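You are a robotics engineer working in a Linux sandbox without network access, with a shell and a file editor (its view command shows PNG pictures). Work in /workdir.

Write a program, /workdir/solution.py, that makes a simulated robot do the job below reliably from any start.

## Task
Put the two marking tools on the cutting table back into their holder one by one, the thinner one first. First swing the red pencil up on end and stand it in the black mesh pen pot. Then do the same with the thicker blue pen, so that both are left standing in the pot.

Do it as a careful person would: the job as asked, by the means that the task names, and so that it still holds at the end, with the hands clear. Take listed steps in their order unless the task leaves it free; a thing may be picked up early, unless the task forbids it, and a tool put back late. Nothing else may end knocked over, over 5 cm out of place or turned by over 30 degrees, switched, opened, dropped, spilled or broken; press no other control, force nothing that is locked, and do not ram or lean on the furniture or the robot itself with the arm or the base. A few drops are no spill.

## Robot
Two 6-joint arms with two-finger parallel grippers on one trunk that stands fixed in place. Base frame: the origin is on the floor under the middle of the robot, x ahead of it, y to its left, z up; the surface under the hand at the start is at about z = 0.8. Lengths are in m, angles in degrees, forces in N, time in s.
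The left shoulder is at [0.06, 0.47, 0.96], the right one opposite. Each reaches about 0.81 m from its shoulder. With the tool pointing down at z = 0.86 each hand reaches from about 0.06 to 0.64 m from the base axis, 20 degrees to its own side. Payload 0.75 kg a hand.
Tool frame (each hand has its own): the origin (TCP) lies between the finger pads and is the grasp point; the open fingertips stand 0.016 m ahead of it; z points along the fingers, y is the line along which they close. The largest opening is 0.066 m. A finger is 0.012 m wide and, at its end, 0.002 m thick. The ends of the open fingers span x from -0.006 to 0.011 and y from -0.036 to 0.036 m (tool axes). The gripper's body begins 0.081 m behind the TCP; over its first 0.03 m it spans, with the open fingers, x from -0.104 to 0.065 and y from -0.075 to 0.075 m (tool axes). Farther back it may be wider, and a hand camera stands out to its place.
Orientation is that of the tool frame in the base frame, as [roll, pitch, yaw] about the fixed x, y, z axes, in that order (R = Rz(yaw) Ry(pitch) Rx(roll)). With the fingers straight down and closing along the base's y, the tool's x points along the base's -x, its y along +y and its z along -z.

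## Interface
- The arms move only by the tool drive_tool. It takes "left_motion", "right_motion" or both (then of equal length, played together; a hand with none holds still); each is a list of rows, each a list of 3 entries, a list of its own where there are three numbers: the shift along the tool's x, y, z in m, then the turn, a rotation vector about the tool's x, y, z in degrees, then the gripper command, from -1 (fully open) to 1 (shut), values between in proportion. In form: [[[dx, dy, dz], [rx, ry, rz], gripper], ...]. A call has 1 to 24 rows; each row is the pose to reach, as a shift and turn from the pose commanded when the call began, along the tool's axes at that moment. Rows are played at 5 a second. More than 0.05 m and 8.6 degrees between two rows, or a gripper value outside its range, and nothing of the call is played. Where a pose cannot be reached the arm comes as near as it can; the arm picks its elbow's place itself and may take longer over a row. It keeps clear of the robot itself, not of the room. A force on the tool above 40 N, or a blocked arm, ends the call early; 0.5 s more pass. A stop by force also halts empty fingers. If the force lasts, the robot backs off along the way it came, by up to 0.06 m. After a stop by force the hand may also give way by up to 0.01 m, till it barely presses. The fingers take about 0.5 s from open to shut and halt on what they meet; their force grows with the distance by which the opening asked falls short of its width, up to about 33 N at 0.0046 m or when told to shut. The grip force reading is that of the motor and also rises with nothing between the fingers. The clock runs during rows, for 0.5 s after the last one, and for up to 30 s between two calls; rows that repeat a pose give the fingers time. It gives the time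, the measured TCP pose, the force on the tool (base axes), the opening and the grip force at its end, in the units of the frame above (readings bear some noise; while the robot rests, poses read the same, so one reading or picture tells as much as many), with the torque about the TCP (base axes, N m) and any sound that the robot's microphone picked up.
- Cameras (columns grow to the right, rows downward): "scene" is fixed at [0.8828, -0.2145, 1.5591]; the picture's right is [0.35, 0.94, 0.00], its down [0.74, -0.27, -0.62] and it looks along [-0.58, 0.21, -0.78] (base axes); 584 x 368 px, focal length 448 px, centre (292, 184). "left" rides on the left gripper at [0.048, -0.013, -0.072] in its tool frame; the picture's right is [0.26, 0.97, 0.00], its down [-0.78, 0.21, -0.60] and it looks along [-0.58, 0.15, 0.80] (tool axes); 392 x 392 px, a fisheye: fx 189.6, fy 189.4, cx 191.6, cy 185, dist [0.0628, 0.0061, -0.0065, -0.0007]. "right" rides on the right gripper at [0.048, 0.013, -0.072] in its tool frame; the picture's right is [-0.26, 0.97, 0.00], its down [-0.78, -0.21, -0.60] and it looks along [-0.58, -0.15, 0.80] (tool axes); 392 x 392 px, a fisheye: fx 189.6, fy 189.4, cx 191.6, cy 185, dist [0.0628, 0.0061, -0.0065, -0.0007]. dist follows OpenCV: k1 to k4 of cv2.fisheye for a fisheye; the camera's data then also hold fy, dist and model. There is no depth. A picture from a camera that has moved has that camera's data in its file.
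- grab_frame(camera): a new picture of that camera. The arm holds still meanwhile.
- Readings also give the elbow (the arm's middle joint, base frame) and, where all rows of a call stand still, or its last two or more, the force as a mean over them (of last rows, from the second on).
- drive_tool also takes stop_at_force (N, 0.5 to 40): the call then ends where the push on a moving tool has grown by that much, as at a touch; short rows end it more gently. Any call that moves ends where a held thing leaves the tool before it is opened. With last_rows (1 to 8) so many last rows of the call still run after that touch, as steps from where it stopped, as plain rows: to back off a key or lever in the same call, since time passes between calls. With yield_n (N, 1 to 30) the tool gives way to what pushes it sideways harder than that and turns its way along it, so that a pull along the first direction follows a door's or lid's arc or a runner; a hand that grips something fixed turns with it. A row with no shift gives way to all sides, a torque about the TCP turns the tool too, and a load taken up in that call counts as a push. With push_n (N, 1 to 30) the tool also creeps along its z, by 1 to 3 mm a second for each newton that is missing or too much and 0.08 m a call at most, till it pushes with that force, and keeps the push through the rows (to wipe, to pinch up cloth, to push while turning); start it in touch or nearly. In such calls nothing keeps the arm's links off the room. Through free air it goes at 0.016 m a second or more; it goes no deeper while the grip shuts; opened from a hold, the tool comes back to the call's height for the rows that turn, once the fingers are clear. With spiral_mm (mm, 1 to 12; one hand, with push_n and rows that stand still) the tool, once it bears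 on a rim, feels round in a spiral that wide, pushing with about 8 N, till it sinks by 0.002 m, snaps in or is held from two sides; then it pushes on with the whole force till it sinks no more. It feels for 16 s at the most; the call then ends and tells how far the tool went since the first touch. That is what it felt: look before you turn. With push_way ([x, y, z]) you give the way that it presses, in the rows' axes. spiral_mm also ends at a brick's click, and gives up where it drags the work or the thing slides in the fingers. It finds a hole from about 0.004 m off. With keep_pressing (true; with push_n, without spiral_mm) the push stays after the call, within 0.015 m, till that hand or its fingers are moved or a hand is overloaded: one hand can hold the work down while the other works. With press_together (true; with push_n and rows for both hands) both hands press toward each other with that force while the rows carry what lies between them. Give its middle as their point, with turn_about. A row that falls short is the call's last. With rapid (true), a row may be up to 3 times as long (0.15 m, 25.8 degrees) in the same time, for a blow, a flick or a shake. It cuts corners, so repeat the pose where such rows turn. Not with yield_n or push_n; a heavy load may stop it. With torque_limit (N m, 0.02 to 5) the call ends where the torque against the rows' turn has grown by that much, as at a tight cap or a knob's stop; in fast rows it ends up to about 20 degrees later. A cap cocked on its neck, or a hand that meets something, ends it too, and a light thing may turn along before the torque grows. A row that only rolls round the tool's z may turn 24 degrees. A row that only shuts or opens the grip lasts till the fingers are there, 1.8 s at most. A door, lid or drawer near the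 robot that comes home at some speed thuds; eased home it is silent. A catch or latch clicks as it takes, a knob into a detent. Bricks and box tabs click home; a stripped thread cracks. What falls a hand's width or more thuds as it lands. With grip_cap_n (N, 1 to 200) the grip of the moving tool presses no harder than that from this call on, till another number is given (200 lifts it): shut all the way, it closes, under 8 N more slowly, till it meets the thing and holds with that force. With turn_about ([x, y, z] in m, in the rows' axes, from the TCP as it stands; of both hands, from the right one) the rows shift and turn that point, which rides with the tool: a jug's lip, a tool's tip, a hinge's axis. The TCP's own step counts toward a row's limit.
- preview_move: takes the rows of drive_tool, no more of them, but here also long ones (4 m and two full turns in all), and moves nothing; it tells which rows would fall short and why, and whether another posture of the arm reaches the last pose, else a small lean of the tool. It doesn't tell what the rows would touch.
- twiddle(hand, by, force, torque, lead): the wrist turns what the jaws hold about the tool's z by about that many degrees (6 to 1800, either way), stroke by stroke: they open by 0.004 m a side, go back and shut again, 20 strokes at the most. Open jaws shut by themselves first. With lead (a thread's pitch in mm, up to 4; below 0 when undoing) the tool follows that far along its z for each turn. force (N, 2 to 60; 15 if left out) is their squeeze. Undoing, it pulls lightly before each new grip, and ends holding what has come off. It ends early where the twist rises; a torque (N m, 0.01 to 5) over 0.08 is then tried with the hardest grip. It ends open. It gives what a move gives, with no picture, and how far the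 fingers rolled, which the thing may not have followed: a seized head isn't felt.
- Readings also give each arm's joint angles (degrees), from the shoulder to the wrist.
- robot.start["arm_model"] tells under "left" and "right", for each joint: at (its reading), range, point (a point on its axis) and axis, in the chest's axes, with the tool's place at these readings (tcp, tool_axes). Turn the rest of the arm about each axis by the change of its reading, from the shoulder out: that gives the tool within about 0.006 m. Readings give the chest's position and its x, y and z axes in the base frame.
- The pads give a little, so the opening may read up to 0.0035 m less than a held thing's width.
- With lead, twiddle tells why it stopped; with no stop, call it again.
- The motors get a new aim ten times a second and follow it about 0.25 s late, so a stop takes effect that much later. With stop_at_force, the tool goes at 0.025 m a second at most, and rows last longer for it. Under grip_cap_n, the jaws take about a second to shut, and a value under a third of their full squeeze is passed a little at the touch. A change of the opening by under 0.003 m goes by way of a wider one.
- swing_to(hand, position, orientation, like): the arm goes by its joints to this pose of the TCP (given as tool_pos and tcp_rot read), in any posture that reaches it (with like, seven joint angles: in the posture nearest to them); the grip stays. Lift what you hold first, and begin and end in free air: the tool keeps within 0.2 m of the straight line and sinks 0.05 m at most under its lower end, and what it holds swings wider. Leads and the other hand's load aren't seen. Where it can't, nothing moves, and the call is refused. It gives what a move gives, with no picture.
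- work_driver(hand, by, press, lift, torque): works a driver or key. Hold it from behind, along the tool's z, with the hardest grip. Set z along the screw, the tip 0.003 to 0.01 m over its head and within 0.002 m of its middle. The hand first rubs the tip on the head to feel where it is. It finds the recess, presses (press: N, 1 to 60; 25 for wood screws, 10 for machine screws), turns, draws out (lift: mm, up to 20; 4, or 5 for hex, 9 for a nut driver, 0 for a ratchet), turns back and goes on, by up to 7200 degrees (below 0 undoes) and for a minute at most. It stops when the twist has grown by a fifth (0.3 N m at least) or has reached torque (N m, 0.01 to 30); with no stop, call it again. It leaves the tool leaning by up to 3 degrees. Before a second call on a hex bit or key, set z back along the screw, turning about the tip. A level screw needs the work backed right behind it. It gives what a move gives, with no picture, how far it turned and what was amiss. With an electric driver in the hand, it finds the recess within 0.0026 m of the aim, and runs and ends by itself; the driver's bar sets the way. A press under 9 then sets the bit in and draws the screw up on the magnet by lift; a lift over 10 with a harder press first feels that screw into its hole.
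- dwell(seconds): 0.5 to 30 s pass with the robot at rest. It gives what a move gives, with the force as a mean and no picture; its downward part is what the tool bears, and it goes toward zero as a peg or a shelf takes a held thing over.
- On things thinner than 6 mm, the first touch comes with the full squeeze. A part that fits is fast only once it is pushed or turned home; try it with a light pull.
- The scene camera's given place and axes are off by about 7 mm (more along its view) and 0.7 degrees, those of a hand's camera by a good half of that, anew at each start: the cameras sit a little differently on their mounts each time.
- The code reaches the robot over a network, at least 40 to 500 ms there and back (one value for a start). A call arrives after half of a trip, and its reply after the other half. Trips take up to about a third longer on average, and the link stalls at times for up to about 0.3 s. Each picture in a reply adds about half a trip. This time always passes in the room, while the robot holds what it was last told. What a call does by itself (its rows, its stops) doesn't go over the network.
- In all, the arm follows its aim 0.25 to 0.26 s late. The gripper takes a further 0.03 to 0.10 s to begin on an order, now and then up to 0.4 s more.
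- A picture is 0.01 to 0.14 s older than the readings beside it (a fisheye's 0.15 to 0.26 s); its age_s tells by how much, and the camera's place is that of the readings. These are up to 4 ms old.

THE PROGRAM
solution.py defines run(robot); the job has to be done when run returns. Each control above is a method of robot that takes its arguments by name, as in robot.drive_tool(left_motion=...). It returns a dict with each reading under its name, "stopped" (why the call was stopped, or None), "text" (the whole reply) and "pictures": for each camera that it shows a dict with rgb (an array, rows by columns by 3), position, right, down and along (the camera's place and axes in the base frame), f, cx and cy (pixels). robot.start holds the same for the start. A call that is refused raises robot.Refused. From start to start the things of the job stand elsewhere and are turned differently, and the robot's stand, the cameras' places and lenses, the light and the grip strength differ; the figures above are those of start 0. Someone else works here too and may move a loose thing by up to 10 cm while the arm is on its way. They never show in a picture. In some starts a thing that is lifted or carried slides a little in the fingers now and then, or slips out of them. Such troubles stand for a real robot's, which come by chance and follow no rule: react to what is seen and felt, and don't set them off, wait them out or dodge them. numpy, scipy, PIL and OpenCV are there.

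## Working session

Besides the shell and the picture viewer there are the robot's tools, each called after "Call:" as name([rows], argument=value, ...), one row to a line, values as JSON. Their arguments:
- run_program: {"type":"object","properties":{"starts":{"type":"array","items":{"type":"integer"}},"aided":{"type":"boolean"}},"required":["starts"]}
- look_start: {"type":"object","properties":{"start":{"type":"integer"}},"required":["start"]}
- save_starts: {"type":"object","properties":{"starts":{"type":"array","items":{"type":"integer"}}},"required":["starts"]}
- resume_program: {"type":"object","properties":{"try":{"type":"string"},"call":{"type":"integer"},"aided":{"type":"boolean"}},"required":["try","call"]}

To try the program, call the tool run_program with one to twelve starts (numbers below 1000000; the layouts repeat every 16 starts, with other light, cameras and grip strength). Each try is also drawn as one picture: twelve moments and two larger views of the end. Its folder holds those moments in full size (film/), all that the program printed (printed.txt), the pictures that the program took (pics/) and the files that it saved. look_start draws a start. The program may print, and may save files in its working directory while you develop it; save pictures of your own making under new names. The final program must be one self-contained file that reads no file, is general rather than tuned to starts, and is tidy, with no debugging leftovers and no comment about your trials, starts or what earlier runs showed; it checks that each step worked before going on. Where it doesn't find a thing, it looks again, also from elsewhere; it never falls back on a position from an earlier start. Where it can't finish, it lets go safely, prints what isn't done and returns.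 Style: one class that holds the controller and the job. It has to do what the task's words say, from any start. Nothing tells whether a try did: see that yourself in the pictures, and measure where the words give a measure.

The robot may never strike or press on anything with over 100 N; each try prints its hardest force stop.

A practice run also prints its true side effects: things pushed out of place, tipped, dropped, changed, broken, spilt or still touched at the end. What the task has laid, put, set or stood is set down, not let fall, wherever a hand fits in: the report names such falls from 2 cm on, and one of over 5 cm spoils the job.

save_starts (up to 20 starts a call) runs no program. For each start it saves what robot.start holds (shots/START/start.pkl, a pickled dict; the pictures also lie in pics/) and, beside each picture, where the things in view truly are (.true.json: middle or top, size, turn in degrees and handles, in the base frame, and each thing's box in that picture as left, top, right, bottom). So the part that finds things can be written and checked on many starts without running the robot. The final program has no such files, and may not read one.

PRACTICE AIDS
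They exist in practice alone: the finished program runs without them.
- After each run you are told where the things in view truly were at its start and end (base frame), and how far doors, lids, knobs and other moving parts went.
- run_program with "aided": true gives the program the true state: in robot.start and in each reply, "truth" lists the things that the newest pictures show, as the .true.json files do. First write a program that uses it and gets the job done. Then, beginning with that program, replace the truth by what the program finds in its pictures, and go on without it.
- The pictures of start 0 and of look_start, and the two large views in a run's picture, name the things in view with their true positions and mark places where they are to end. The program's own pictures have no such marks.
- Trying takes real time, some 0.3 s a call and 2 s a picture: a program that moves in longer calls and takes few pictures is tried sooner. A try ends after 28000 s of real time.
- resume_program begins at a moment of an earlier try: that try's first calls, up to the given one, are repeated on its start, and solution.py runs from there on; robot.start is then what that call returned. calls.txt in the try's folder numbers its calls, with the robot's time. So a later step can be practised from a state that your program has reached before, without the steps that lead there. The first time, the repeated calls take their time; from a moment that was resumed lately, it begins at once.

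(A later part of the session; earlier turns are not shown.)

```bash
cd /workdir && cat dev/p5_job.py dev/trace.py
```

```text
    # ------------------------------------------------------------------------- job

    def vantages(self, targets, distance):
        """Views from ever more places: the scene camera's, then each hand's at its `targets`."""
        yield self.look("scene")
        for hand, target in targets:
            for each in (OTHER[hand], hand):
                self.rest(each)
            radial = bearing(target - self.arms[hand].shoulder)
            self.point_camera(hand, target, distance, 68, radial + np.array([0, 25, -25]))
            yield self.look(hand)
        for hand in HANDS:
            self.rest(hand)
        yield self.look("scene")

    def survey(self, item):
        """Find the pot and what lies about, and tell where the tool lies."""
        pot = place = pen = None
        clutter = []
        targets = [(hand, TABLE_MIDDLE + [0, -self.arms[hand].sign * y, 0])
                   for y in (0.13, 0.3) for hand in HANDS[::1 if item is PENCIL else -1]]
        for view in self.vantages(targets, 0.36):
            if pot is None and (pot := self.find_pot(view, anywhere=True)) is not None:
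                self.pot = at_height(pot[0], TABLE_Z)
            place = place or self.find_lying(view, item)
            if item is PENCIL:
                pen = pen or self.find_lying(view, PEN)
            clutter.append(self.find_brush(view))
            if place and pot is not None:
                break
        else:
            raise RuntimeError(f"the {'pot' if place else item.name} is not to be seen")
        self.away = None
        if pen:
            clutter.append(pen.centre + np.outer(np.linspace(-0.5, 0.5, 15) * PEN.length, pen.axis))
            nearer = min(self.arms.values(), key=lambda arm: apart(arm.shoulder, pen.centre))
            self.away = bearing(self.pot - nearer.shoulder)
        self.clutter = np.vstack(clutter)
        return place

    def close_in(self, item, place, grip):
        """Bring the open fingers down round the tool, looking at every stage.

        Gives the place where the tool was seen last and whether the fingers got there.
        """
        hand = grip.hand
        for height in (*HOVERS, 0):
            pos, rot = self.pinch_pose(item, place, grip)
            if height == HOVERS[0]:
                self.arms[hand].opening = FULL_OPENING
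                self.swing(hand, pos + height * UP, rot, grip.joints)
            elif height:
                self.arms[hand].opening = PICK_OPENING
                self.settle(hand, pos + height * UP, rot)
            else:
                self.touch_table(hand)
                pos, rot = self.pose(hand)
            view = self.look(hand)
            seen = self.find_lying(view, item, place, pos)
            if height == HOVERS[0]:
                if not seen:
                    raise RuntimeError(f"the {item.name} is not where it seemed to be")
                if (rings := self.find_pot(view)) is not None:
                    self.pot = at_height(rings[0], TABLE_Z)
            if not seen:
                return place, False
            place = seen
            wanted, wanted_rot = self.pinch_pose(item, place, grip)
            askew = np.linalg.norm(turn_vector(rot.T @ wanted_rot))
            if apart(wanted, pos) > (0.015 if height else 0.011) or askew > 14:
                return place, False
        return place, True

    def pick_up(self, item, place):
        """Pinch the tool near one end and lift it, following it if it is moved meanwhile."""
        for _ in range(6):
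            grip = self.plan_transfer(item, place)
            if grip is None:
                raise RuntimeError(f"no hand can take the {item.name} to the pot")
            hand = grip.hand
            self.rest(OTHER[hand])
            place, there = self.close_in(item, place, grip)
            if there:
                break
            self.rise(hand, TABLE_Z + HOVERS[0])
        else:
            raise RuntimeError(f"the {item.name} does not keep still")
        point_down = grip.foot_way @ place.axis > 0
        grip.bare = item.length / 2 - (item.barrel[1] if point_down else -item.barrel[0])
        grip.home, self.grip = self.pose(hand), grip
        self.set_fingers(hand, NARROW_OPENING)
        self.touch_table(hand)
        self.set_fingers(hand, 0)
        if self.holds(hand):
            self.rise(hand, TABLE_Z + 0.1)
        if not self.holds(hand):
            raise RuntimeError(f"the fingers missed the {item.name}")
        return grip

    def carry(self, item, grip, pos, rot, near):
        self.swing(grip.hand, pos, rot, near, np.linspace(grip.foot, grip.foot - item.length * grip.axis, 9))

    def present(self, item, grip):
        """Swing the tool upright over the pot, turn the other hand's camera on it and give the plan."""
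        hand, watcher = grip.hand, OTHER[grip.hand]
        self.rest(watcher)
        plan = self.plan_insertion(grip, self.stands(item), self.joints(hand))
        if plan is None:
            raise RuntimeError(f"the {hand} hand cannot stand the {item.name} in the pot")
        plan.pot, plan.axis = self.pot, grip.axis
        rot = self.upright(grip.axis, plan.azimuth)
        above = at_height(self.pot + plan.stand.spot, POT_RIM_Z + 0.05)
        self.carry(item, grip, above - grip.drift - rot @ grip.foot, rot, plan.joints)
        arm = self.arms[watcher]
        azimuths = bearing(self.pot - arm.shoulder) + arm.sign * np.array([25, 10, 40, -5, 55, -20])
        self.point_camera(watcher, at_height(self.pot, POT_RIM_Z + 0.025), 0.3, 48,
                          sorted(azimuths, key=lambda a: between(a, plan.azimuth) < 80))
        return plan

    def measure(self, item, grip):
        """See where the held tool is relative to the pot, with the other hand and the scene camera."""
        for _ in range(2):
            views = self.views_of_pot([self.look(OTHER[grip.hand]), self.look("scene")])
            sightings = [seen for view in views if (seen := self.find_held(view, item, grip))]
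            if sightings and (self.fit_held(grip, sightings) or self.fit_held(grip, sightings[:1])):
                return views
        raise RuntimeError(f"the {item.name} is not seen over the pot as it should be")

    def enter(self, item, grip):
        """Steer the tool's lower end into the pot's mouth, and give the plan for setting it down."""
        hand = grip.hand
        plan = self.present(item, grip)
        for _ in range(12):
            views = self.measure(item, grip)
            foot, spot = self.foot(grip), self.pot + plan.stand.spot
            changed = apart(self.pot, plan.pot) > 0.04 or grip.axis @ plan.axis < np.cos(np.radians(10))
            below = foot[2] < POT_RIM_Z
            if below and not changed and apart(foot, self.pot) < POT_BORE:
                return plan
            if below or changed:
                self.rise(hand, self.pose(hand)[0][2] + ENTRY_Z + 0.01 - foot[2])
            if changed:
                for name, tool in (("pencil", PENCIL),) * len(self.standing):
                    if (points := self.find_standing(views, tool)) is not None:
                        self.standing[name] = points
                plan = self.present(item, grip)
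                continue
            lined_up = not below and apart(foot, spot) < 0.008 and foot[2] < ENTRY_Z + 0.012
            goal = at_height(spot, POT_RIM_Z - 0.015 if lined_up else ENTRY_Z)
            rot = self.upright(grip.axis, plan.azimuth)
            self.settle(hand, goal - grip.drift - rot @ grip.foot, rot, stride=0.01)
        raise RuntimeError(f"the {item.name} could not be lined up with the pot")

    def set_down(self, item, grip, plan):
        """Lower the tool to the pot's floor, let go and draw the hand back."""
        hand = grip.hand
        rot = self.upright(grip.axis, plan.azimuth, plan.stand.up)
        pos = self.pot + plan.stand.foot - rot @ grip.foot
        lowest = (pos + self.hand_shape(0.01)[0] @ rot.T)[:, 2].min()
        short = max(0.0, POT_RIM_Z + 0.004 - lowest)
        if short > 0.02:
            raise RuntimeError(f"the {item.name} is held too low to reach the pot's floor")
        pos = pos - grip.drift + short * UP
        self.settle(hand, pos + 0.014 * UP, rot, stride=0.01)
        self.move(hand, pos, rot, stride=0.004)
        if not self.holds(hand):
            raise RuntimeError(f"the {item.name} has left the fingers")
        self.set_fingers(hand, RELEASE_OPENING)
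        pos, rot = self.pose(hand)
        self.move(hand, pos - 0.07 * rot[:, 2] + 0.02 * UP, rot)
        self.rise(hand, POT_RIM_Z + 0.14)

    def is_in_pot(self, item, hands=HANDS, views=()):
        """Look from more and more places until two views show the tool standing in the pot."""
        views = list(views)
        for view in self.vantages([(hand, at_height(self.pot, POT_RIM_Z)) for hand in hands], 0.27):
            views.append(view)
            points = self.find_standing(self.views_of_pot(views), item)
            if points is not None:
                self.standing[item.name] = points
                return True
        return False

    def let_go(self, item):
        """After a mishap: lay a tool that is still held back where it lay, and lift the hands clear."""
        grip, self.grip = self.grip, None
        if grip:
            hand, (pos, rot) = grip.hand, grip.home
            self.attempt(self.rest, OTHER[hand])
            if self.holds(hand) and self.tip_height(hand) > 0.02:
                self.attempt(self.carry, item, grip, pos + HOVERS[0] * UP, rot, grip.joints)
                self.attempt(self.settle, hand, pos + HOVERS[2] * UP, rot)
                self.attempt(self.touch_table, hand)
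            self.attempt(self.set_fingers, hand, RELEASE_OPENING)
        for hand in HANDS:
            self.attempt(self.rise, hand, POT_RIM_Z + 0.08)

    def attempt(self, step, *arguments):
        """Do a step; if it does not work, say so and give None."""
        try:
            return step(*arguments)
        except (RuntimeError, self.robot.Refused) as trouble:
            print(trouble)
            return None

    def transfer(self, item):
        grip = self.pick_up(item, self.survey(item))
        self.views_of_pot([self.look("scene")])
        self.set_down(item, grip, self.enter(item, grip))
        self.grip = None
        watcher = OTHER[grip.hand]
        view = self.look(watcher)
        self.rest(watcher)
        self.rest(grip.hand)
        return self.is_in_pot(item, (grip.hand, watcher), [view])

    def put_away(self, item):
        for _ in range(ATTEMPTS):
            if self.attempt(self.transfer, item):
                return True
            self.let_go(item)
            if self.pot is not None and self.attempt(self.is_in_pot, item):
                return True
        return False

    def run(self):
        for hand in HANDS:
            self.anchor(hand)
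        left_over = list(itertools.dropwhile(self.put_away, (PENCIL, PEN)))
        for hand in HANDS:
            self.attempt(self.rest, hand)
        for item in left_over:
            print(f"Not done: the {item.name} does not stand in the pot.")
        if not left_over:
            print("The pencil and the pen stand in the pot.")


def run(robot):
    PenPotJob(robot).run()


# ---- dev trace (not part of the final program)
import pickle as _pk, functools as _ft
_L=[]; _P=[]; _T={}
def _fmt(v):
    if isinstance(v,np.ndarray): return str((v*1000).round().astype(int).tolist()) if v.size<=6 else f'<{v.shape}>'
    if isinstance(v,SimpleNamespace):
        d=vars(v)
        if 'logs' in d: return 'view'
        if 'channel' in d: return d['name']
        if 'centre' in d: return f"place{_fmt(d['centre'])} {bearing(d['axis']):.0f}"
        if 'foot_way' in d: return f"grip {d['hand']} way {bearing(d['foot_way']):.0f} roll {d['roll']} axis {np.degrees(np.arctan2(d['axis'][2],d['axis'][0])):.0f}/{np.degrees(np.arcsin(d['axis'][1])):.0f} len {np.linalg.norm(d['foot']-d['pinch'])*1000:.0f} drift {_fmt(d['drift'])} cost {d['cost']:.1f}"
        if 'azimuth' in d: return f"plan az {d['azimuth']:.0f} way {d['stand'].way} lean {d['stand'].lean} spot {_fmt(d['stand'].spot)} cost {d['cost']:.1f} q {d['joints'].round().astype(int).tolist()}"
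    if isinstance(v,(list,tuple)): return '('+', '.join(_fmt(x) for x in v)+')' if len(v)<5 else f'<{len(v)}>'
    return str(v)
def _note(J,*a): _L.append(f"{J.state['time']:.1f} "+' '.join(x if isinstance(x,str) else _fmt(x) for x in a))
def _wrap(name,after):
    f=getattr(PenPotJob,name)
    @_ft.wraps(f)
    def g(J,*a,**k):
        try: r=f(J,*a,**k)
        except RuntimeError as e:
            if not hasattr(e,'seen'): e.seen=1; _note(J,'FAIL in',name,str(e)[:150])
            raise
        after(J,r,*a); return r
    setattr(PenPotJob,name,g)
def _look(J,camera):
    r=J.robot.grab_frame(camera=camera)
    for t in r.get('truth',[]): _T[t['name']]=t
    _P.append(dict(cam=camera,pic=r['pictures'][camera],truth=r.get('truth'),state={k:v for k,v in J.state.items() if k not in('pictures','text','arm_model','truth')},grip=dict(vars(J.grip)) if J.grip else None,pot=J.pot))
    _note(J,f'look#{len(_P)-1}',camera); return J.view_of(r['pictures'][camera])
PenPotJob.look=_look
def _tr(n): return f"true {_fmt(np.array(_T[n]['centre']))} {_T[n]['yaw']} z{_T[n]['foot_top_z']}" if n in _T else ''
def _meas(J,r,item,grip):
    c=J.foot(grip)-J.pose(grip.hand)[1]@grip.axis*item.length/2; e=''
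    if 'pen pot' in _T: e='err '+_fmt((c-J.pot)-(np.array(_T[item.name]['centre'])-at_height(_T['pen pot']['centre'],.8)))
    _note(J,' measured',str(len(r)),grip,'foot-pot',J.foot(grip)-J.pot,e)
_wrap('find_lying',lambda J,r,v,it,*a:_note(J,' lying',it,r,_tr(it.name)))
_wrap('find_pot',lambda J,r,*a:_note(J,' pot',r))
_wrap('plan_transfer',lambda J,r,*a:_note(J,'PLAN',r,r.joints/1000 if r else ''))
_wrap('present',lambda J,r,*a:_note(J,'PRESENT',r))
_wrap('fit_held',lambda J,r,g,s:_note(J,' fit',str(len(s)),str(r)))
_wrap('measure',_meas)
_wrap('find_standing',lambda J,r,v,it:_note(J,' standing',it,str(len(v)),None if r is None else f'{_fmt(r.mean(0)+J.pot)} way {bearing(r[-1]-r[0]):.0f}',_tr(it.name)))
_wrap('touch_table',lambda J,r,h:_note(J,' touched',f'{J.tip_height(h)*1000:.1f}',str(J.state[h+'_force'])))
def _fing(J,r,h,o):
    _note(J,' fingers',str(o),str(J.state[h+'_opening']),f'tip {J.tip_height(h)*1000:.1f}',str(J.state[h+'_force']))
_wrap('set_fingers',_fing)
_sf=PenPotJob.set_fingers
def _sf2(J,h,o):
    if o==RELEASE_OPENING and J.state.get('truth') is not None and J.grip: J.look(OTHER[h]); _note(J,' before release','foot-pot',J.foot(J.grip)-J.pot,_tr('pencil'),_tr('pen'),_tr('pen pot'))
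    _sf(J,h,o)
PenPotJob.set_fingers=_sf2
for _n in ('swing','move','play','survey','close_in','pick_up','enter','set_down','point_camera','rest'): _wrap(_n,lambda *a:None)
_wrap('let_go',lambda J,r,*a:_note(J,'LET GO'))
def run(robot):
    try: PenPotJob(robot).run()
    finally:
        open('notes.txt','w').write('\n'.join(_L)+'\n'); _pk.dump(_P,open('log.pkl','wb'))
```

```bash
cd /workdir && ls runs | tail -20; grep -v "look#" runs/008_start25/notes.txt | cut -c1-220 | head -230
```

```text
005_start2
005_start3
005_start4
005_start7
007_start0
007_start1
007_start12
007_start14
008_start18
008_start19
008_start20
008_start21
008_start22
008_start23
008_start24
008_start25
008_start26
008_start27
008_start29
008_start31
2.1  pot [[482, 4, 806], [484, 4, 896]]
2.1  lying pencil place[431, 151, 804] 51 true [439, 131, 804] 51.0 z[0.8, 0.808]
2.1  lying pen place[512, -139, 805] 175 true [527, -152, 805] 176.0 z[0.8, 0.81]
2.1 PLAN grip left way -129 roll 0 axis 20/0 len 132 drift [0, 0, 0] cost 0.0 [27, 40, 79, 21, 67, 68]
9.2  lying pencil place[447, 136, 804] 54 true [439, 131, 804] 51.0 z[0.8, 0.808]
9.2  pot None
9.2 PLAN grip left way -126 roll 0 axis 20/0 len 132 drift [0, 0, 0] cost 0.0 [28, 43, 74, 21, 68, 72]
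11.2  lying pencil place[445, 134, 804] 54 true [439, 131, 804] 51.0 z[0.8, 0.808]
11.2  pot None
14.0  lying pencil place[446, 135, 804] 54 true [439, 131, 804] 51.0 z[0.8, 0.808]
16.2  lying pencil place[446, 136, 804] 54 true [439, 131, 804] 51.0 z[0.8, 0.808]
33.8  touched 1.6 [7.5, -3.8, 9.6]
33.8  lying pencil place[447, 136, 804] 54 true [439, 131, 804] 51.0 z[0.8, 0.808]
36.1  fingers 0.018 0.0201 tip 1.2 [7.3, -1.0, 10.6]
40.0  touched 1.2 [-2.8, 3.4, 10.1]
41.7  fingers 0 0.0055 tip 1.3 [-9.0, 6.2, 6.9]
45.4 FAIL in play the left arm was stopped: stopped in row 6 (left hand): the held thing left the tool; the commanded pose is now the measured one
47.1  fingers 0.032 0.0319 tip 87.4 [-7.2, 4.6, -4.1]
49.1 LET GO
49.1  pot [[482, 6, 806], [484, 4, 896]]
49.1  standing pencil 1 None true [447, 137, 804] 53.0 z[0.799, 0.809]
58.3  pot [[482, 6, 806], [484, 4, 896]]
58.3  pot [[494, -8, 806], [492, -6, 896]]
58.3  standing pencil 2 None true [447, 137, 804] 53.0 z[0.799, 0.809]
67.9  pot [[482, 6, 806], [484, 4, 896]]
67.9  pot [[494, -8, 806], [492, -6, 896]]
67.9  pot [[516, -26, 806], [512, -20, 896]]
67.9  standing pencil 3 None true [447, 137, 804] 53.0 z[0.799, 0.809]
73.2  pot [[482, 6, 806], [484, 4, 896]]
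73.2  pot [[494, -8, 806], [492, -6, 896]]
73.2  pot [[516, -26, 806], [512, -20, 896]]
73.2  pot [[482, 6, 806], [484, 4, 896]]
73.2  standing pencil 4 None true [447, 137, 804] 53.0 z[0.799, 0.809]
73.2  pot [[482, 6, 806], [484, 4, 896]]
73.2  lying pencil place[439, 157, 804] 53 true [447, 137, 804] 53.0 z[0.799, 0.809]
73.2  lying pen place[513, -139, 805] 174 true [527, -152, 805] 176.0 z[0.8, 0.81]
73.2 PLAN grip left way -127 roll 0 axis 20/0 len 132 drift [0, 0, 0] cost 0.0 [26, 40, 79, 21, 66, 69]
79.3  lying pencil place[453, 141, 804] 56 true [447, 137, 804] 53.0 z[0.799, 0.809]
79.3  pot None
79.3 PLAN grip left way -124 roll 0 axis 20/0 len 132 drift [0, 0, 0] cost 0.0 [27, 43, 74, 22, 68, 73]
81.4  lying pencil place[452, 141, 804] 56 true [447, 137, 804] 53.0 z[0.799, 0.809]
81.4  pot None
84.1  lying pencil place[453, 142, 804] 56 true [447, 137, 804] 53.0 z[0.799, 0.809]
86.3  lying pencil place[452, 142, 804] 56 true [447, 137, 804] 53.0 z[0.799, 0.809]
102.6  touched 1.4 [8.6, -5.4, 7.0]
102.6  lying pencil place[454, 143, 804] 56 true [447, 137, 804] 53.0 z[0.799, 0.809]
104.9  fingers 0.018 0.0196 tip 1.3 [-0.3, 1.4, 8.6]
108.8  touched 1.4 [-9.6, 6.4, 8.8]
111.1 FAIL in play the left arm was stopped: stopped in row 1 (left hand): the force on the tool passed its limit at 40 N (the readings are from after the stop); the com
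112.8  fingers 0.032 0.0319 tip 1.8 [6.0, -2.6, -1.8]
115.7 LET GO
115.7  pot [[482, 6, 806], [484, 4, 896]]
115.7  standing pencil 1 None true [446, 138, 804] 54.0 z[0.799, 0.809]
124.8  pot [[482, 6, 806], [484, 4, 896]]
124.8  pot [[492, -8, 806], [492, -6, 896]]
124.8  standing pencil 2 None true [446, 138, 804] 54.0 z[0.799, 0.809]
134.3  pot [[482, 6, 806], [484, 4, 896]]
134.3  pot [[492, -8, 806], [492, -6, 896]]
134.3  pot [[516, -26, 806], [510, -22, 896]]
134.3  standing pencil 3 None true [446, 138, 804] 54.0 z[0.799, 0.809]
139.6  pot [[482, 6, 806], [484, 4, 896]]
139.6  pot [[492, -8, 806], [492, -6, 896]]
139.6  pot [[516, -26, 806], [510, -22, 896]]
139.6  pot [[482, 6, 806], [484, 4, 896]]
139.6  standing pencil 4 None true [446, 138, 804] 54.0 z[0.799, 0.809]
139.6  pot [[482, 6, 806], [484, 4, 896]]
139.6  lying pencil place[437, 157, 804] 53 true [446, 138, 804] 54.0 z[0.799, 0.809]
139.6  lying pen place[512, -139, 805] 175 true [527, -152, 805] 176.0 z[0.8, 0.81]
139.6 PLAN grip left way -127 roll 0 axis 20/0 len 132 drift [0, 0, 0] cost 0.0 [26, 40, 80, 22, 66, 69]
145.5  lying pencil place[452, 142, 804] 56 true [446, 138, 804] 54.0 z[0.799, 0.809]
145.5  pot None
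145.5 PLAN grip left way -124 roll 0 axis 20/0 len 132 drift [0, 0, 0] cost 0.0 [27, 42, 75, 22, 67, 73]
147.5  lying pencil place[451, 142, 804] 56 true [446, 138, 804] 54.0 z[0.799, 0.809]
147.5  pot None
150.3  lying pencil place[452, 143, 804] 56 true [446, 138, 804] 54.0 z[0.799, 0.809]
153.8  lying pencil place[452, 143, 804] 56 true [446, 138, 804] 54.0 z[0.799, 0.809]
176.7  touched 1.9 [-5.8, 3.3, 8.9]
176.7  lying pencil place[453, 145, 804] 56 true [446, 138, 804] 54.0 z[0.799, 0.809]
179.0  fingers 0.018 0.0198 tip 1.6 [-4.7, 3.9, 10.8]
182.9  touched 1.7 [2.6, -0.2, 9.7]
184.8  fingers 0 0.0055 tip 1.6 [7.6, -1.9, 8.6]
186.9 FAIL in pick_up the fingers missed the pencil
188.6  fingers 0.032 0.0319 tip 87.2 [1.8, -0.4, -7.7]
190.5 LET GO
190.5  pot [[482, 6, 806], [484, 4, 896]]
190.5  standing pencil 1 None true [450, 142, 804] 55.0 z[0.8, 0.808]
199.5  pot [[482, 6, 806], [484, 4, 896]]
199.5  pot [[492, -8, 806], [492, -6, 896]]
199.5  standing pencil 2 None true [450, 142, 804] 55.0 z[0.8, 0.808]
209.0  pot [[482, 6, 806], [484, 4, 896]]
209.0  pot [[492, -8, 806], [492, -6, 896]]
209.0  pot [[516, -26, 806], [510, -22, 896]]
209.0  standing pencil 3 None true [450, 142, 804] 55.0 z[0.8, 0.808]
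214.3  pot [[482, 6, 806], [484, 4, 896]]
214.3  pot [[492, -8, 806], [492, -6, 896]]
214.3  pot [[516, -26, 806], [510, -22, 896]]
214.3  pot [[482, 6, 806], [484, 4, 896]]
214.3  standing pencil 4 None true [450, 142, 804] 55.0 z[0.8, 0.808]
214.3  pot [[482, 6, 806], [484, 4, 896]]
214.3  lying pencil place[443, 162, 804] 54 true [450, 142, 804] 55.0 z[0.8, 0.808]
214.3  lying pen place[513, -139, 805] 175 true [527, -152, 805] 176.0 z[0.8, 0.81]
214.3 PLAN grip left way -126 roll 0 axis 20/0 len 132 drift [0, 0, 0] cost 0.0 [25, 40, 80, 22, 66, 69]
220.2  lying pencil place[457, 146, 804] 57 true [450, 142, 804] 55.0 z[0.8, 0.808]
220.2  pot None
220.2 PLAN grip left way -123 roll 0 axis 20/0 len 132 drift [0, 0, 0] cost 0.0 [26, 42, 75, 22, 67, 74]
222.2  lying pencil place[456, 146, 804] 57 true [450, 142, 804] 55.0 z[0.8, 0.808]
222.2  pot None
225.0  lying pencil place[457, 146, 804] 57 true [450, 142, 804] 55.0 z[0.8, 0.808]
227.1  lying pencil place[457, 146, 804] 57 true [450, 142, 804] 55.0 z[0.8, 0.808]
243.4  touched 1.4 [-10.4, 4.2, 6.7]
243.4  lying pencil place[457, 147, 804] 57 true [450, 142, 804] 55.0 z[0.8, 0.808]
245.8  fingers 0.018 0.0188 tip 1.4 [-7.0, 3.8, 8.5]
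249.7  touched 1.3 [-2.8, 1.7, 8.3]
251.4  fingers 0 0.0063 tip 1.4 [2.7, 1.2, 8.1]
255.0 FAIL in play the left arm was stopped: stopped in row 6 (left hand): the held thing left the tool; the commanded pose is now the measured one
256.7  fingers 0.032 0.0319 tip 84.8 [2.8, -1.0, -1.9]
258.6 LET GO
258.6  pot [[482, 6, 806], [484, 4, 896]]
258.6  standing pencil 1 None true [452, 146, 804] 58.0 z[0.798, 0.809]
267.6  pot [[482, 6, 806], [484, 4, 896]]
267.6  pot [[494, -8, 806], [492, -6, 896]]
267.6  standing pencil 2 None true [452, 146, 804] 58.0 z[0.798, 0.809]
277.1  pot [[482, 6, 806], [484, 4, 896]]
277.1  pot [[494, -8, 806], [492, -6, 896]]
277.1  pot [[516, -26, 806], [510, -22, 896]]
277.1  standing pencil 3 None true [452, 146, 804] 58.0 z[0.798, 0.809]
282.4  pot [[482, 6, 806], [484, 4, 896]]
282.4  pot [[494, -8, 806], [492, -6, 896]]
282.4  pot [[516, -26, 806], [510, -22, 896]]
282.4  pot [[482, 6, 806], [484, 4, 896]]
282.4  standing pencil 4 None true [452, 146, 804] 58.0 z[0.798, 0.809]
282.4  pot [[482, 6, 806], [484, 4, 896]]
282.4  lying pencil place[444, 166, 804] 57 true [452, 146, 804] 58.0 z[0.798, 0.809]
282.4  lying pen place[513, -139, 805] 175 true [527, -152, 805] 176.0 z[0.8, 0.81]
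282.4 PLAN grip left way -123 roll 0 axis 20/0 len 132 drift [0, 0, 0] cost 0.0 [24, 39, 82, 22, 64, 71]
288.4  lying pencil place[460, 152, 804] 60 true [452, 146, 804] 58.0 z[0.798, 0.809]
288.4  pot None
288.4 PLAN grip left way -120 roll 0 axis 20/0 len 132 drift [0, 0, 0] cost 0.0 [25, 41, 77, 22, 65, 75]
290.5  lying pencil place[458, 150, 804] 60 true [452, 146, 804] 58.0 z[0.798, 0.809]
290.5  pot None
294.6  lying pencil place[459, 151, 804] 60 true [452, 146, 804] 58.0 z[0.798, 0.809]
296.7  lying pencil place[460, 152, 804] 60 true [452, 146, 804] 58.0 z[0.798, 0.809]
311.7  touched 1.6 [1.0, 0.9, 7.3]
311.7  lying pencil place[460, 152, 804] 60 true [452, 146, 804] 58.0 z[0.798, 0.809]
314.1  fingers 0.018 0.0181 tip 1.5 [3.1, -0.8, 8.6]
318.0  touched 1.5 [3.2, 0.9, 8.5]
319.7  fingers 0 0.0059 tip 1.5 [0.0, 0.0, 7.2]
321.8  pot [[482, 6, 806], [484, 4, 896]]
335.1 PRESENT plan az -18 way 20 lean 20 spot [0, 0, 51] cost 1.3 q [60, 24, 82, -78, 40, 92]
335.1  pot [[506, -32, 806], [502, -32, 896]]
335.1  pot [[482, 6, 806], [484, 4, 896]]
335.1  fit 2 True
335.1  measured 2 grip left way -120 roll 0 axis 24/2 len 134 drift [-14, 15, -1] cost 0.0 foot-pot [-5, 15, 137] err [-2, 0, 7]
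343.3  pot [[506, -30, 806], [502, -32, 896]]
343.3  pot [[482, 6, 806], [484, 4, 896]]
343.3  fit 2 True
343.3  measured 2 grip left way -120 roll 0 axis 25/2 len 135 drift [-15, 14, -1] cost 0.0 foot-pot [1, -1, 123] err [-2, -1, 5]
347.8  pot [[506, -30, 806], [502, -32, 896]]
347.8  pot [[482, 6, 806], [484, 4, 896]]
347.8  fit 2 True
347.8  measured 2 grip left way -120 roll 0 axis 25/3 len 134 drift [-15, 13, -1] cost 0.0 foot-pot [0, 1, 82] err [-3, -1, 5]
353.7  before release foot-pot [-15, -7, 10] true [504, -5, 885] 19.0 z[0.803, 0.967] true [527, -152, 805] 176.0 z[0.8, 0.81] true [493, -9, 849] 131.0 z[0.8, 0.898]
356.8  fingers 0.032 0.0315 tip 136.4 [1.2, -1.8, 1.1]
371.4  pot [[506, -30, 806], [502, -32, 896]]
371.4  pot [[482, 6, 806], [484, 4, 896]]
371.4  standing pencil 2 [498, 12, 876] way 14 true [509, -6, 876] 18.0 z[0.803, 0.949]
371.4  pot [[482, 6, 806], [484, 4, 896]]
371.4  lying pen place[513, -139, 805] 175 true [527, -152, 805] 176.0 z[0.8, 0.81]
371.4 PLAN grip right way -5 roll 0 axis 30/0 len 117 drift [0, 0, 0] cost 1.0 [49, 35, 93, -39, 41, -98]
380.2  lying pen place[537, -145, 805] 178 true [527, -152, 805] 176.0 z[0.8, 0.81]
380.2  pot None
380.2 PLAN grip right way -2 roll 0 axis 20/0 len 117 drift [0, 0, 0] cost 0.1 [43, 38, 83, -20, 46, -123]
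382.8  lying pen place[533, -151, 805] 177 true [527, -152, 805] 176.0 z[0.8, 0.81]
382.8  pot None
385.3  lying pen place[530, -143, 805] 178 true [527, -152, 805] 176.0 z[0.8, 0.81]
388.8  lying pen place[529, -141, 805] 178 true [527, -152, 805] 176.0 z[0.8, 0.81]
403.7  touched 4.0 [-3.5, -0.9, 7.5]
403.7  lying pen place[527, -139, 805] 179 true [527, -152, 805] 176.0 z[0.8, 0.81]
406.1  fingers 0.018 0.0188 tip 3.5 [-3.0, -1.0, 9.0]
410.0  touched 3.5 [-1.1, -0.4, 8.0]
411.7  fingers 0 0.0082 tip 3.5 [-2.4, -3.2, 4.9]
413.8  pot [[482, 6, 806], [484, 4, 896]]
416.8 FAIL in play the right arm was stopped: stopped in row 1 (right hand): the held thing left the tool; the commanded pose is now the measured one
418.5  fingers 0.032 0.0319 tip 78.3 [-0.4, -0.6, -2.1]
420.6 LET GO
420.6  pot [[482, 6, 806], [484, 4, 896]]
420.6  standing pen 1 None true [439, -84, 804] -151.0 z[0.796, 0.812]
432.7  pot [[482, 6, 806], [484, 4, 896]]
432.7  pot [[494, -8, 806], [494, -8, 896]]
432.7  standing pen 2 None true [439, -84, 804] -151.0 z[0.796, 0.812]
442.2  pot [[482, 6, 806], [484, 4, 896]]
442.2  pot [[494, -8, 806], [494, -8, 896]]
442.2  pot [[516, -26, 806], [512, -20, 896]]
442.2  standing pen 3 None true [439, -84, 804] -151.0 z[0.796, 0.812]
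447.5  pot [[482, 6, 806], [484, 4, 896]]
447.5  pot [[494, -8, 806], [494, -8, 896]]
447.5  pot [[516, -26, 806], [512, -20, 896]]
447.5  pot [[482, 6, 806], [484, 4, 896]]
447.5  standing pen 4 None true [439, -84, 804] -151.0 z[0.796, 0.812]
447.5  pot [[482, 6, 806], [484, 4, 896]]
447.5  lying pen place[424, -73, 805] -150 true [439, -84, 804] -151.0 z[0.796, 0.812]
447.5 PLAN grip right way 30 roll 0 axis 20/0 len 117 drift [0, 0, 0] cost 0.0 [52, 28, 101, -14, 33, -147]
457.3  lying pen place[445, -83, 805] -149 true [439, -84, 804] -151.0 z[0.796, 0.812]
457.3  pot [[498, -4, 806], [498, -4, 896]]
457.3 PLAN grip right way 31 roll 0 axis 20/0 len 117 drift [0, 0, 0] cost 0.0 [49, 29, 100, -11, 33, -153]
459.7  lying pen place[443, -84, 805] -149 true [439, -84, 804] -151.0 z[0.796, 0.812]
459.7  pot [[496, -6, 806], [492, -2, 896]]
462.4  lying pen place[436, -77, 805] -148 true [439, -84, 804] -151.0 z[0.796, 0.812]
464.6  lying pen place[435, -76, 805] -147 true [439, -84, 804] -151.0 z[0.796, 0.812]
480.9  touched 2.2 [-6.6, -6.7, 8.3]
480.9  lying pen place[433, -73, 805] -147 true [439, -84, 804] -151.0 z[0.796, 0.812]
483.2  fingers 0.018 0.0192 tip 1.7 [-2.0, -4.8, 10.2]
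487.1  touched 1.7 [-3.2, -7.2, 8.8]
488.8  fingers 0 0.0082 tip 1.7 [2.2, 0.0, 8.1]
490.9  pot [[482, 10, 806], [482, 10, 896]]
505.6 PRESENT plan az 17 way 20 lean 10 spot [5, -18, 51] cost 3.4 q [57, 24, 85, -82, 38, 96]
505.6  pot [[492, -4, 806], [492, -2, 896]]
505.6  pot [[482, 10, 806], [486, 10, 896]]
505.6  fit 2 True
505.6  measured 2 grip right way 31 roll 0 axis 15/1 len 119 drift [12, -15, -1] cost 0.0 foot-pot [3, -30, 148] err [2, 2, 6]
508.8  pot [[492, -4, 806], [492, -2, 896]]
508.8  pot [[482, 10, 806], [486, 10, 896]]
508.8  fit 2 True
508.8  measured 2 grip right way 31 roll 0 axis 15/2 len 121 drift [13, -20, -2] cost 0.0 foot-pot [6, -21, 116] err [2, 2, 6]
511.9  pot [[492, -4, 806], [492, -2, 896]]
511.9  pot [[482, 10, 806], [486, 10, 896]]
511.9  fit 2 True
511.9  measured 2 grip right way 31 roll 0 axis 15/1 len 122 drift [13, -22, -2] cost 0.0 foot-pot [4, -21, 83] err [2, 2, 3]
517.6  before release foot-pot [-3, -21, 6] true [511, 0, 876] 20.0 z[0.803, 0.949] true [500, -19, 874] 18.0 z[0.803, 0.946] true [494, -3, 849] 135.0 z[0.8, 0.898]
520.0  fingers 0.032 0.0321 tip 124.3 [-0.1, -2.3, 4.3]
```

```bash
cd /workdir && cut -c1-200 runs/008_start23/notes.txt | head -70; cat runs/008_start25/printed.txt; cat runs/008_start27/printed.txt
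```

```text
1.7 look#0 scene
1.7  pot [[546, -24, 806], [544, -24, 896]]
1.7  lying pencil place[451, 105, 804] 151 true [451, 94, 804] 152.0 z[0.8, 0.808]
1.7  lying pen place[539, -154, 805] 160 true [536, -159, 805] 163.0 z[0.8, 0.81]
1.7 PLAN grip left way -29 roll 0 axis 20/0 len 132 drift [0, 0, 0] cost 0.0 [47, 27, 103, -12, 31, -153]
13.8 look#1 left
13.8  lying pencil place[440, 100, 804] 150 true [451, 94, 804] 152.0 z[0.8, 0.808]
13.8  pot [[530, -28, 806], [530, -28, 896]]
16.0 look#2 left
16.0  lying pencil place[475, 153, 804] 149 true [489, 155, 804] 150.0 z[0.8, 0.808]
18.0 PLAN grip left way -31 roll 10 axis 20/0 len 132 drift [0, 0, 0] cost 1.2 [44, 26, 105, -26, 33, -149]
19.6 look#3 left
19.6  lying pencil place[509, 142, 804] -32 true [489, 155, 804] 150.0 z[0.8, 0.808]
19.6  pot [[530, -28, 806], [530, -28, 896]]
19.6 PLAN grip left way -32 roll 10 axis 20/0 len 132 drift [0, 0, 0] cost 1.3 [42, 31, 97, -22, 36, -155]
21.3 look#4 left
21.3  lying pencil place[476, 164, 804] -32 true [489, 155, 804] 150.0 z[0.8, 0.808]
21.3  pot [[532, -24, 806], [532, -24, 896]]
21.3 PLAN grip left way -32 roll 10 axis 20/0 len 132 drift [0, 0, 0] cost 1.2 [43, 26, 107, -26, 32, -151]
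23.0 look#5 left
23.0  lying pencil place[499, 148, 804] -32 true [489, 155, 804] 150.0 z[0.8, 0.808]
23.0  pot [[530, -26, 806], [530, -26, 896]]
23.0 PLAN grip left way -32 roll 10 axis 20/0 len 132 drift [0, 0, 0] cost 1.2 [42, 29, 100, -23, 35, -154]
24.7 look#6 left
24.7  lying pencil place[477, 163, 804] -32 true [489, 155, 804] 150.0 z[0.8, 0.808]
24.7  pot [[532, -26, 806], [532, -26, 896]]
24.7 PLAN grip left way -32 roll 10 axis 20/0 len 132 drift [0, 0, 0] cost 1.2 [43, 26, 107, -25, 32, -151]
26.5 look#7 left
26.5  lying pencil place[504, 145, 804] -32 true [489, 155, 804] 150.0 z[0.8, 0.808]
26.5  pot [[530, -26, 806], [530, -26, 896]]
26.5 FAIL in pick_up the pencil does not keep still
28.1 LET GO
28.1 look#8 scene
28.1  pot [[546, -24, 806], [544, -24, 896]]
28.1  standing pencil 1 None true [489, 155, 804] 150.0 z[0.8, 0.808]
40.0 look#9 left
40.0  pot [[546, -24, 806], [544, -24, 896]]
40.0  pot [[536, -42, 806], [536, -40, 896]]
40.0  standing pencil 2 None true [489, 155, 804] 150.0 z[0.8, 0.808]
48.5 look#10 right
48.5  pot [[546, -24, 806], [544, -24, 896]]
48.5  pot [[536, -42, 806], [536, -40, 896]]
48.5  pot [[530, -12, 806], [532, -16, 896]]
48.5  standing pencil 3 None true [489, 155, 804] 150.0 z[0.8, 0.808]
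53.1 look#11 scene
53.1  pot [[546, -24, 806], [544, -24, 896]]
53.1  pot [[536, -42, 806], [536, -40, 896]]
53.1  pot [[530, -12, 806], [532, -16, 896]]
53.1  pot [[546, -24, 806], [544, -24, 896]]
53.1  standing pencil 4 None true [489, 155, 804] 150.0 z[0.8, 0.808]
53.1 look#12 scene
53.1  pot [[546, -24, 806], [544, -24, 896]]
53.1  lying pencil place[490, 166, 804] -30 true [489, 155, 804] 150.0 z[0.8, 0.808]
53.1  lying pen place[539, -154, 805] 159 true [536, -159, 805] 163.0 z[0.8, 0.81]
53.1 PLAN grip left way -30 roll 10 axis 20/0 len 132 drift [0, 0, 0] cost 1.2 [41, 27, 105, -25, 33, -152]
62.0 look#13 left
62.0  lying pencil place[476, 163, 804] -32 true [489, 155, 804] 150.0 z[0.8, 0.808]
62.0  pot [[530, -26, 806], [530, -26, 896]]
64.2 look#14 left
64.2  lying pencil place[477, 162, 804] 148 true [489, 155, 804] 150.0 z[0.8, 0.808]
65.8 look#15 left
65.8  lying pencil place[478, 162, 804] 149 true [489, 155, 804] 150.0 z[0.8, 0.808]
77.0  touched 4.4 [-3.1, 3.9, 5.6]
77.0 look#16 left
77.0  lying pencil place[478, 162, 804] 149 true [489, 155, 804] 150.0 z[0.8, 0.808]
78.8  fingers 0.018 0.0175 tip 3.8 [2.9, -3.4, 5.0]
83.1  touched 2.6 [0.3, -1.5, 6.8]
84.6  fingers 0 0.0059 tip 2.4 [-6.1, 3.9, 2.8]
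86.5 look#17 scene
86.5  pot [[546, -24, 806], [544, -24, 896]]
the left arm was stopped: stopped in row 6 (left hand): the held thing left the tool; the commanded pose is now the measured one
the left arm was stopped: stopped in row 1 (left hand): the force on the tool passed its limit at 40 N (the readings are from after the stop); the commanded pose is now the measured one
the fingers missed the pencil
the left arm was stopped: stopped in row 6 (left hand): the held thing left the tool; the commanded pose is now the measured one
the right arm was stopped: stopped in row 1 (right hand): the held thing left the tool; the commanded pose is now the measured one
The pencil and the pen stand in the pot.
the right arm was stopped: stopped in row 10 (right hand): the held thing left the tool; the commanded pose is now the measured one
The pencil and the pen stand in the pot.
```

```bash
cd /workdir && ls runs/008_start25 runs/008_start25/film; ls runs/008_start25/pics | wc -l; sed -n 1,60p runs/008_start25/calls.txt | cut -c1-200; grep -v "look#" runs/008_start27/notes.txt | cut -c1-200 | grep -n -B8 -A4 FAIL
```

```text
runs/008_start25:
calls.txt
film
film.png
log.pkl
notes.txt
pics
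printed.txt
solution.py

runs/008_start25/film:
00_0s.png
01_44s.png
02_75s.png
03_116s.png
04_177s.png
05_227s.png
06_317s.png
07_370s.png
08_414s.png
09_449s.png
10_507s.png
11_546s.png
174
1 0.9 s swing_to
2 2.1 s swing_to
3 2.5 s grab_frame
4 6.4 s drive_tool
5 9.2 s drive_tool
6 9.6 s grab_frame
7 11.2 s drive_tool
8 11.6 s grab_frame
9 14.0 s drive_tool
10 14.4 s grab_frame
11 16.2 s drive_tool
12 16.6 s grab_frame
13 18.1 s drive_tool
14 19.4 s drive_tool
15 20.7 s drive_tool
16 22.0 s drive_tool
17 23.3 s drive_tool
18 24.6 s drive_tool
19 25.9 s drive_tool
20 27.2 s drive_tool
21 28.5 s drive_tool
22 29.8 s drive_tool
23 31.1 s drive_tool
24 32.5 s drive_tool
25 33.8 s drive_tool
26 34.2 s grab_frame
27 36.1 s drive_tool
28 37.4 s drive_tool
29 38.7 s drive_tool
30 40.0 s drive_tool
31 41.7 s drive_tool
32 44.3 s drive_tool
33 45.4 s swing_to
34 47.1 s drive_tool
35 49.1 s drive_tool
36 49.5 s grab_frame
37 53.9 s drive_tool
38 58.3 s drive_tool
39 58.7 s grab_frame
40 63.4 s drive_tool
41 67.9 s drive_tool
42 68.3 s grab_frame
43 73.2 s drive_tool
44 73.6 s grab_frame
45 74.6 s grab_frame
46 79.3 s drive_tool
47 79.7 s grab_frame
48 81.4 s drive_tool
49 81.8 s grab_frame
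50 84.1 s drive_tool
51 84.5 s grab_frame
52 86.3 s drive_tool
53 86.7 s grab_frame
54 88.2 s drive_tool
55 89.5 s drive_tool
56 90.8 s drive_tool
57 92.1 s drive_tool
58 93.4 s drive_tool
59 94.8 s drive_tool
60 96.0 s drive_tool
14-28.1  lying pencil place[400, -35, 804] -131 true [402, -42, 804] 52.0 z[0.798, 0.809]
15-29.6  lying pencil place[400, -37, 804] -131 true [402, -42, 804] 52.0 z[0.798, 0.809]
16-40.1  touched 6.6 [-2.1, -1.7, 8.7]
17-40.1  lying pencil place[400, -39, 804] -131 true [402, -42, 804] 52.0 z[0.798, 0.809]
18-41.8  fingers 0.018 0.0176 tip 5.3 [-3.4, -3.4, 3.8]
19-45.0  touched 4.6 [-2.4, -2.4, 7.4]
20-46.4  fingers 0 0.0056 tip 4.3 [-0.1, 0.0, 4.1]
21-48.2  pot [[500, -96, 806], [502, -96, 896]]
22:51.9 FAIL in play the right arm was stopped: stopped in row 10 (right hand): the held thing left the tool; the commanded pose is now the measured one
23-53.5  fingers 0.032 0.032 tip 137.6 [-4.3, -4.7, -3.4]
24-54.7 LET GO
25-54.7  pot [[500, -96, 806], [502, -96, 896]]
26-54.7  standing pencil 1 None true [364, -75, 804] 29.0 z[0.798, 0.809]
```

```bash
cd /workdir && for d in runs/007_* runs/008_* runs/005_*; do echo $d $(grep -c "held thing left" $d/printed.txt) $(grep -h "fingers 0 " $d/notes.txt | awk '{printf "%s/%s ", $4,$6}'); done
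```

```text
runs/007_start0 0 0.0053/5.8 0.0078/0.1
runs/007_start1 0 0.0056/-2.0 0.008/2.1
runs/007_start12 0 0.0059/-0.6 0.0081/0.6
runs/007_start14 1 0.0055/-0.0 0.008/-0.3 0.0082/0.0
runs/008_start18 0 0.0056/3.2 0.0112/1.9
runs/008_start19 0 0.0056/1.1 0.0109/3.5
runs/008_start20 0 0.0062/4.6 0.0089/-4.3
runs/008_start21 0 0.0057/-1.2 0.0084/1.1
runs/008_start22 0 0.0056/1.4 0.009/4.4
runs/008_start23 0 0.0059/2.4 0.0076/1.8
runs/008_start24 0 0.0053/0.8 0.008/0.6
runs/008_start25 3 0.0055/1.3 0.0055/1.6 0.0063/1.4 0.0059/1.5 0.0082/3.5 0.0082/1.7
runs/008_start26 0 0.006/0.5 0.008/6.9
runs/008_start27 1 0.0056/4.3 0.0056/1.9 0.0106/0.2
runs/008_start29 0 0.0063/1.2 0.0108/0.8
runs/008_start31 0 0.0061/-2.2 0.008/2.5
runs/005_start0 0
runs/005_start1 0
runs/005_start10 0
runs/005_start11 0
runs/005_start12 0
runs/005_start13 0
runs/005_start14 3
runs/005_start15 1
runs/005_start2 0
runs/005_start3 0
runs/005_start4 1
runs/005_start7 0
```

```bash
cd /workdir && cp solution.py dev/sol_008.py && cat > solution.py <<'EOF'
import numpy as np
from scipy.spatial.transform import Rotation
def run(robot):
    s=robot.start
    def show(tag,s,cam='scene'):
        r=robot.grab_frame(camera=cam)
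        t=[t for t in r.get('truth',[]) if t['name']=='pencil']
        print(tag,s['time'],s['left_tool_pos'],s['left_opening'],s['left_finger_force'],s['stopped'] if 'stopped' in s else '',[(x['centre'],x['foot_top_z']) for x in t])
    show('start',s,'left')
    for k in range(8):
        R=Rotation.from_euler('xyz',s['left_tcp_rot'],degrees=True).as_matrix()
        d=(R.T@[0,0,0.02]).tolist()
        s=robot.drive_tool(left_motion=[[d,[0,0,0],1],[d,[0,0,0],1]])
        show(k,s,'left' if k%2 else 'scene')
EOF
```

```text
(no output)
```

Call:
resume_program(try="008_start25", call=31, aided=true)

```text
start 25: the program ran to its end; ended at 58 s after 17 calls; force stops 0; side effects: none; picture: runs/009_start25/film.png
truly, at the start (base frame, m): pencil middle [0.439, 0.131, 0.804], turned 51.0 degrees; pen middle [0.527, -0.152, 0.805], turned 176.0 degrees; pen pot middle [0.493, -0.009, 0.849], turned 131.0 degrees; clothes brush middle [0.34, 0.355, 0.816], turned -78.0 degrees
truly, at the end (base frame, m): pencil middle [0.435, 0.139, 0.804], turned 50.0 degrees; pen pot top [0.493, -0.009, 0.804], turned 131.0 degrees; pen middle [0.527, -0.152, 0.805], turned 176.0 degrees; pen pot middle [0.493, -0.009, 0.849], turned 131.0 degrees; clothes brush middle [0.34, 0.355, 0.816], turned -78.0 degrees; curved ruler middle [0.777, 0.326, 0.801], turned -97.0 degrees
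start 41.7 [0.4723, 0.1764, 0.8165] 0.0055 22.9 None [([0.437, 0.132, 0.804], [0.799, 0.809])]
0 43.6 [0.4691, 0.1784, 0.8192] 0.0055 22.8 None [([0.434, 0.134, 0.807], [0.802, 0.812])]
1 45.6 [0.467, 0.179, 0.8313] 0.0055 22.8 None [([0.431, 0.135, 0.819], [0.814, 0.825])]
2 47.5 [0.4664, 0.1795, 0.8519] 0.0 17.6 None [([0.435, 0.139, 0.804], [0.798, 0.809])]
3 49.1 [0.467, 0.1791, 0.8564] 0.0 17.0 stopped in row 1 (left hand): the held thing left the tool; the commanded pose is now the measured one [([0.435, 0.139, 0.804], [0.798, 0.809])]
4 51.0 [0.4629, 0.1806, 0.8607] 0.0 17.7 None [([0.435, 0.139, 0.804], [0.798, 0.809])]
5 52.9 [0.462, 0.1814, 0.8798] 0.0 17.9 None [([0.435, 0.139, 0.804], [0.798, 0.809])]
6 54.8 [0.4608, 0.1822, 0.9006] 0.0 17.6 None [([0.435, 0.139, 0.804], [0.798, 0.809])]
7 56.7 [0.46, 0.1823, 0.9192] 0.0 17.2 None [([0.435, 0.139, 0.804], [0.798, 0.809])]
```

```bash
cd /workdir && ls runs/009_start25/pics | grep png; python - <<'EOF'
import glob,cv2,numpy as np
fs=sorted(glob.glob('runs/009_start25/pics/*left.png'))[:3]
ims=[cv2.resize(cv2.imread(f)[120:280,110:270],None,fx=4,fy=4,interpolation=cv2.INTER_CUBIC) for f in fs]
cv2.imwrite('/tmp/m.png',np.hstack(ims)); print(fs)
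EOF
```

```text
040_left.png
042_scene.png
044_left.png
046_scene.png
048_left.png
050_scene.png
052_left.png
054_scene.png
056_left.png
['runs/009_start25/pics/040_left.png', 'runs/009_start25/pics/044_left.png', 'runs/009_start25/pics/048_left.png']
```

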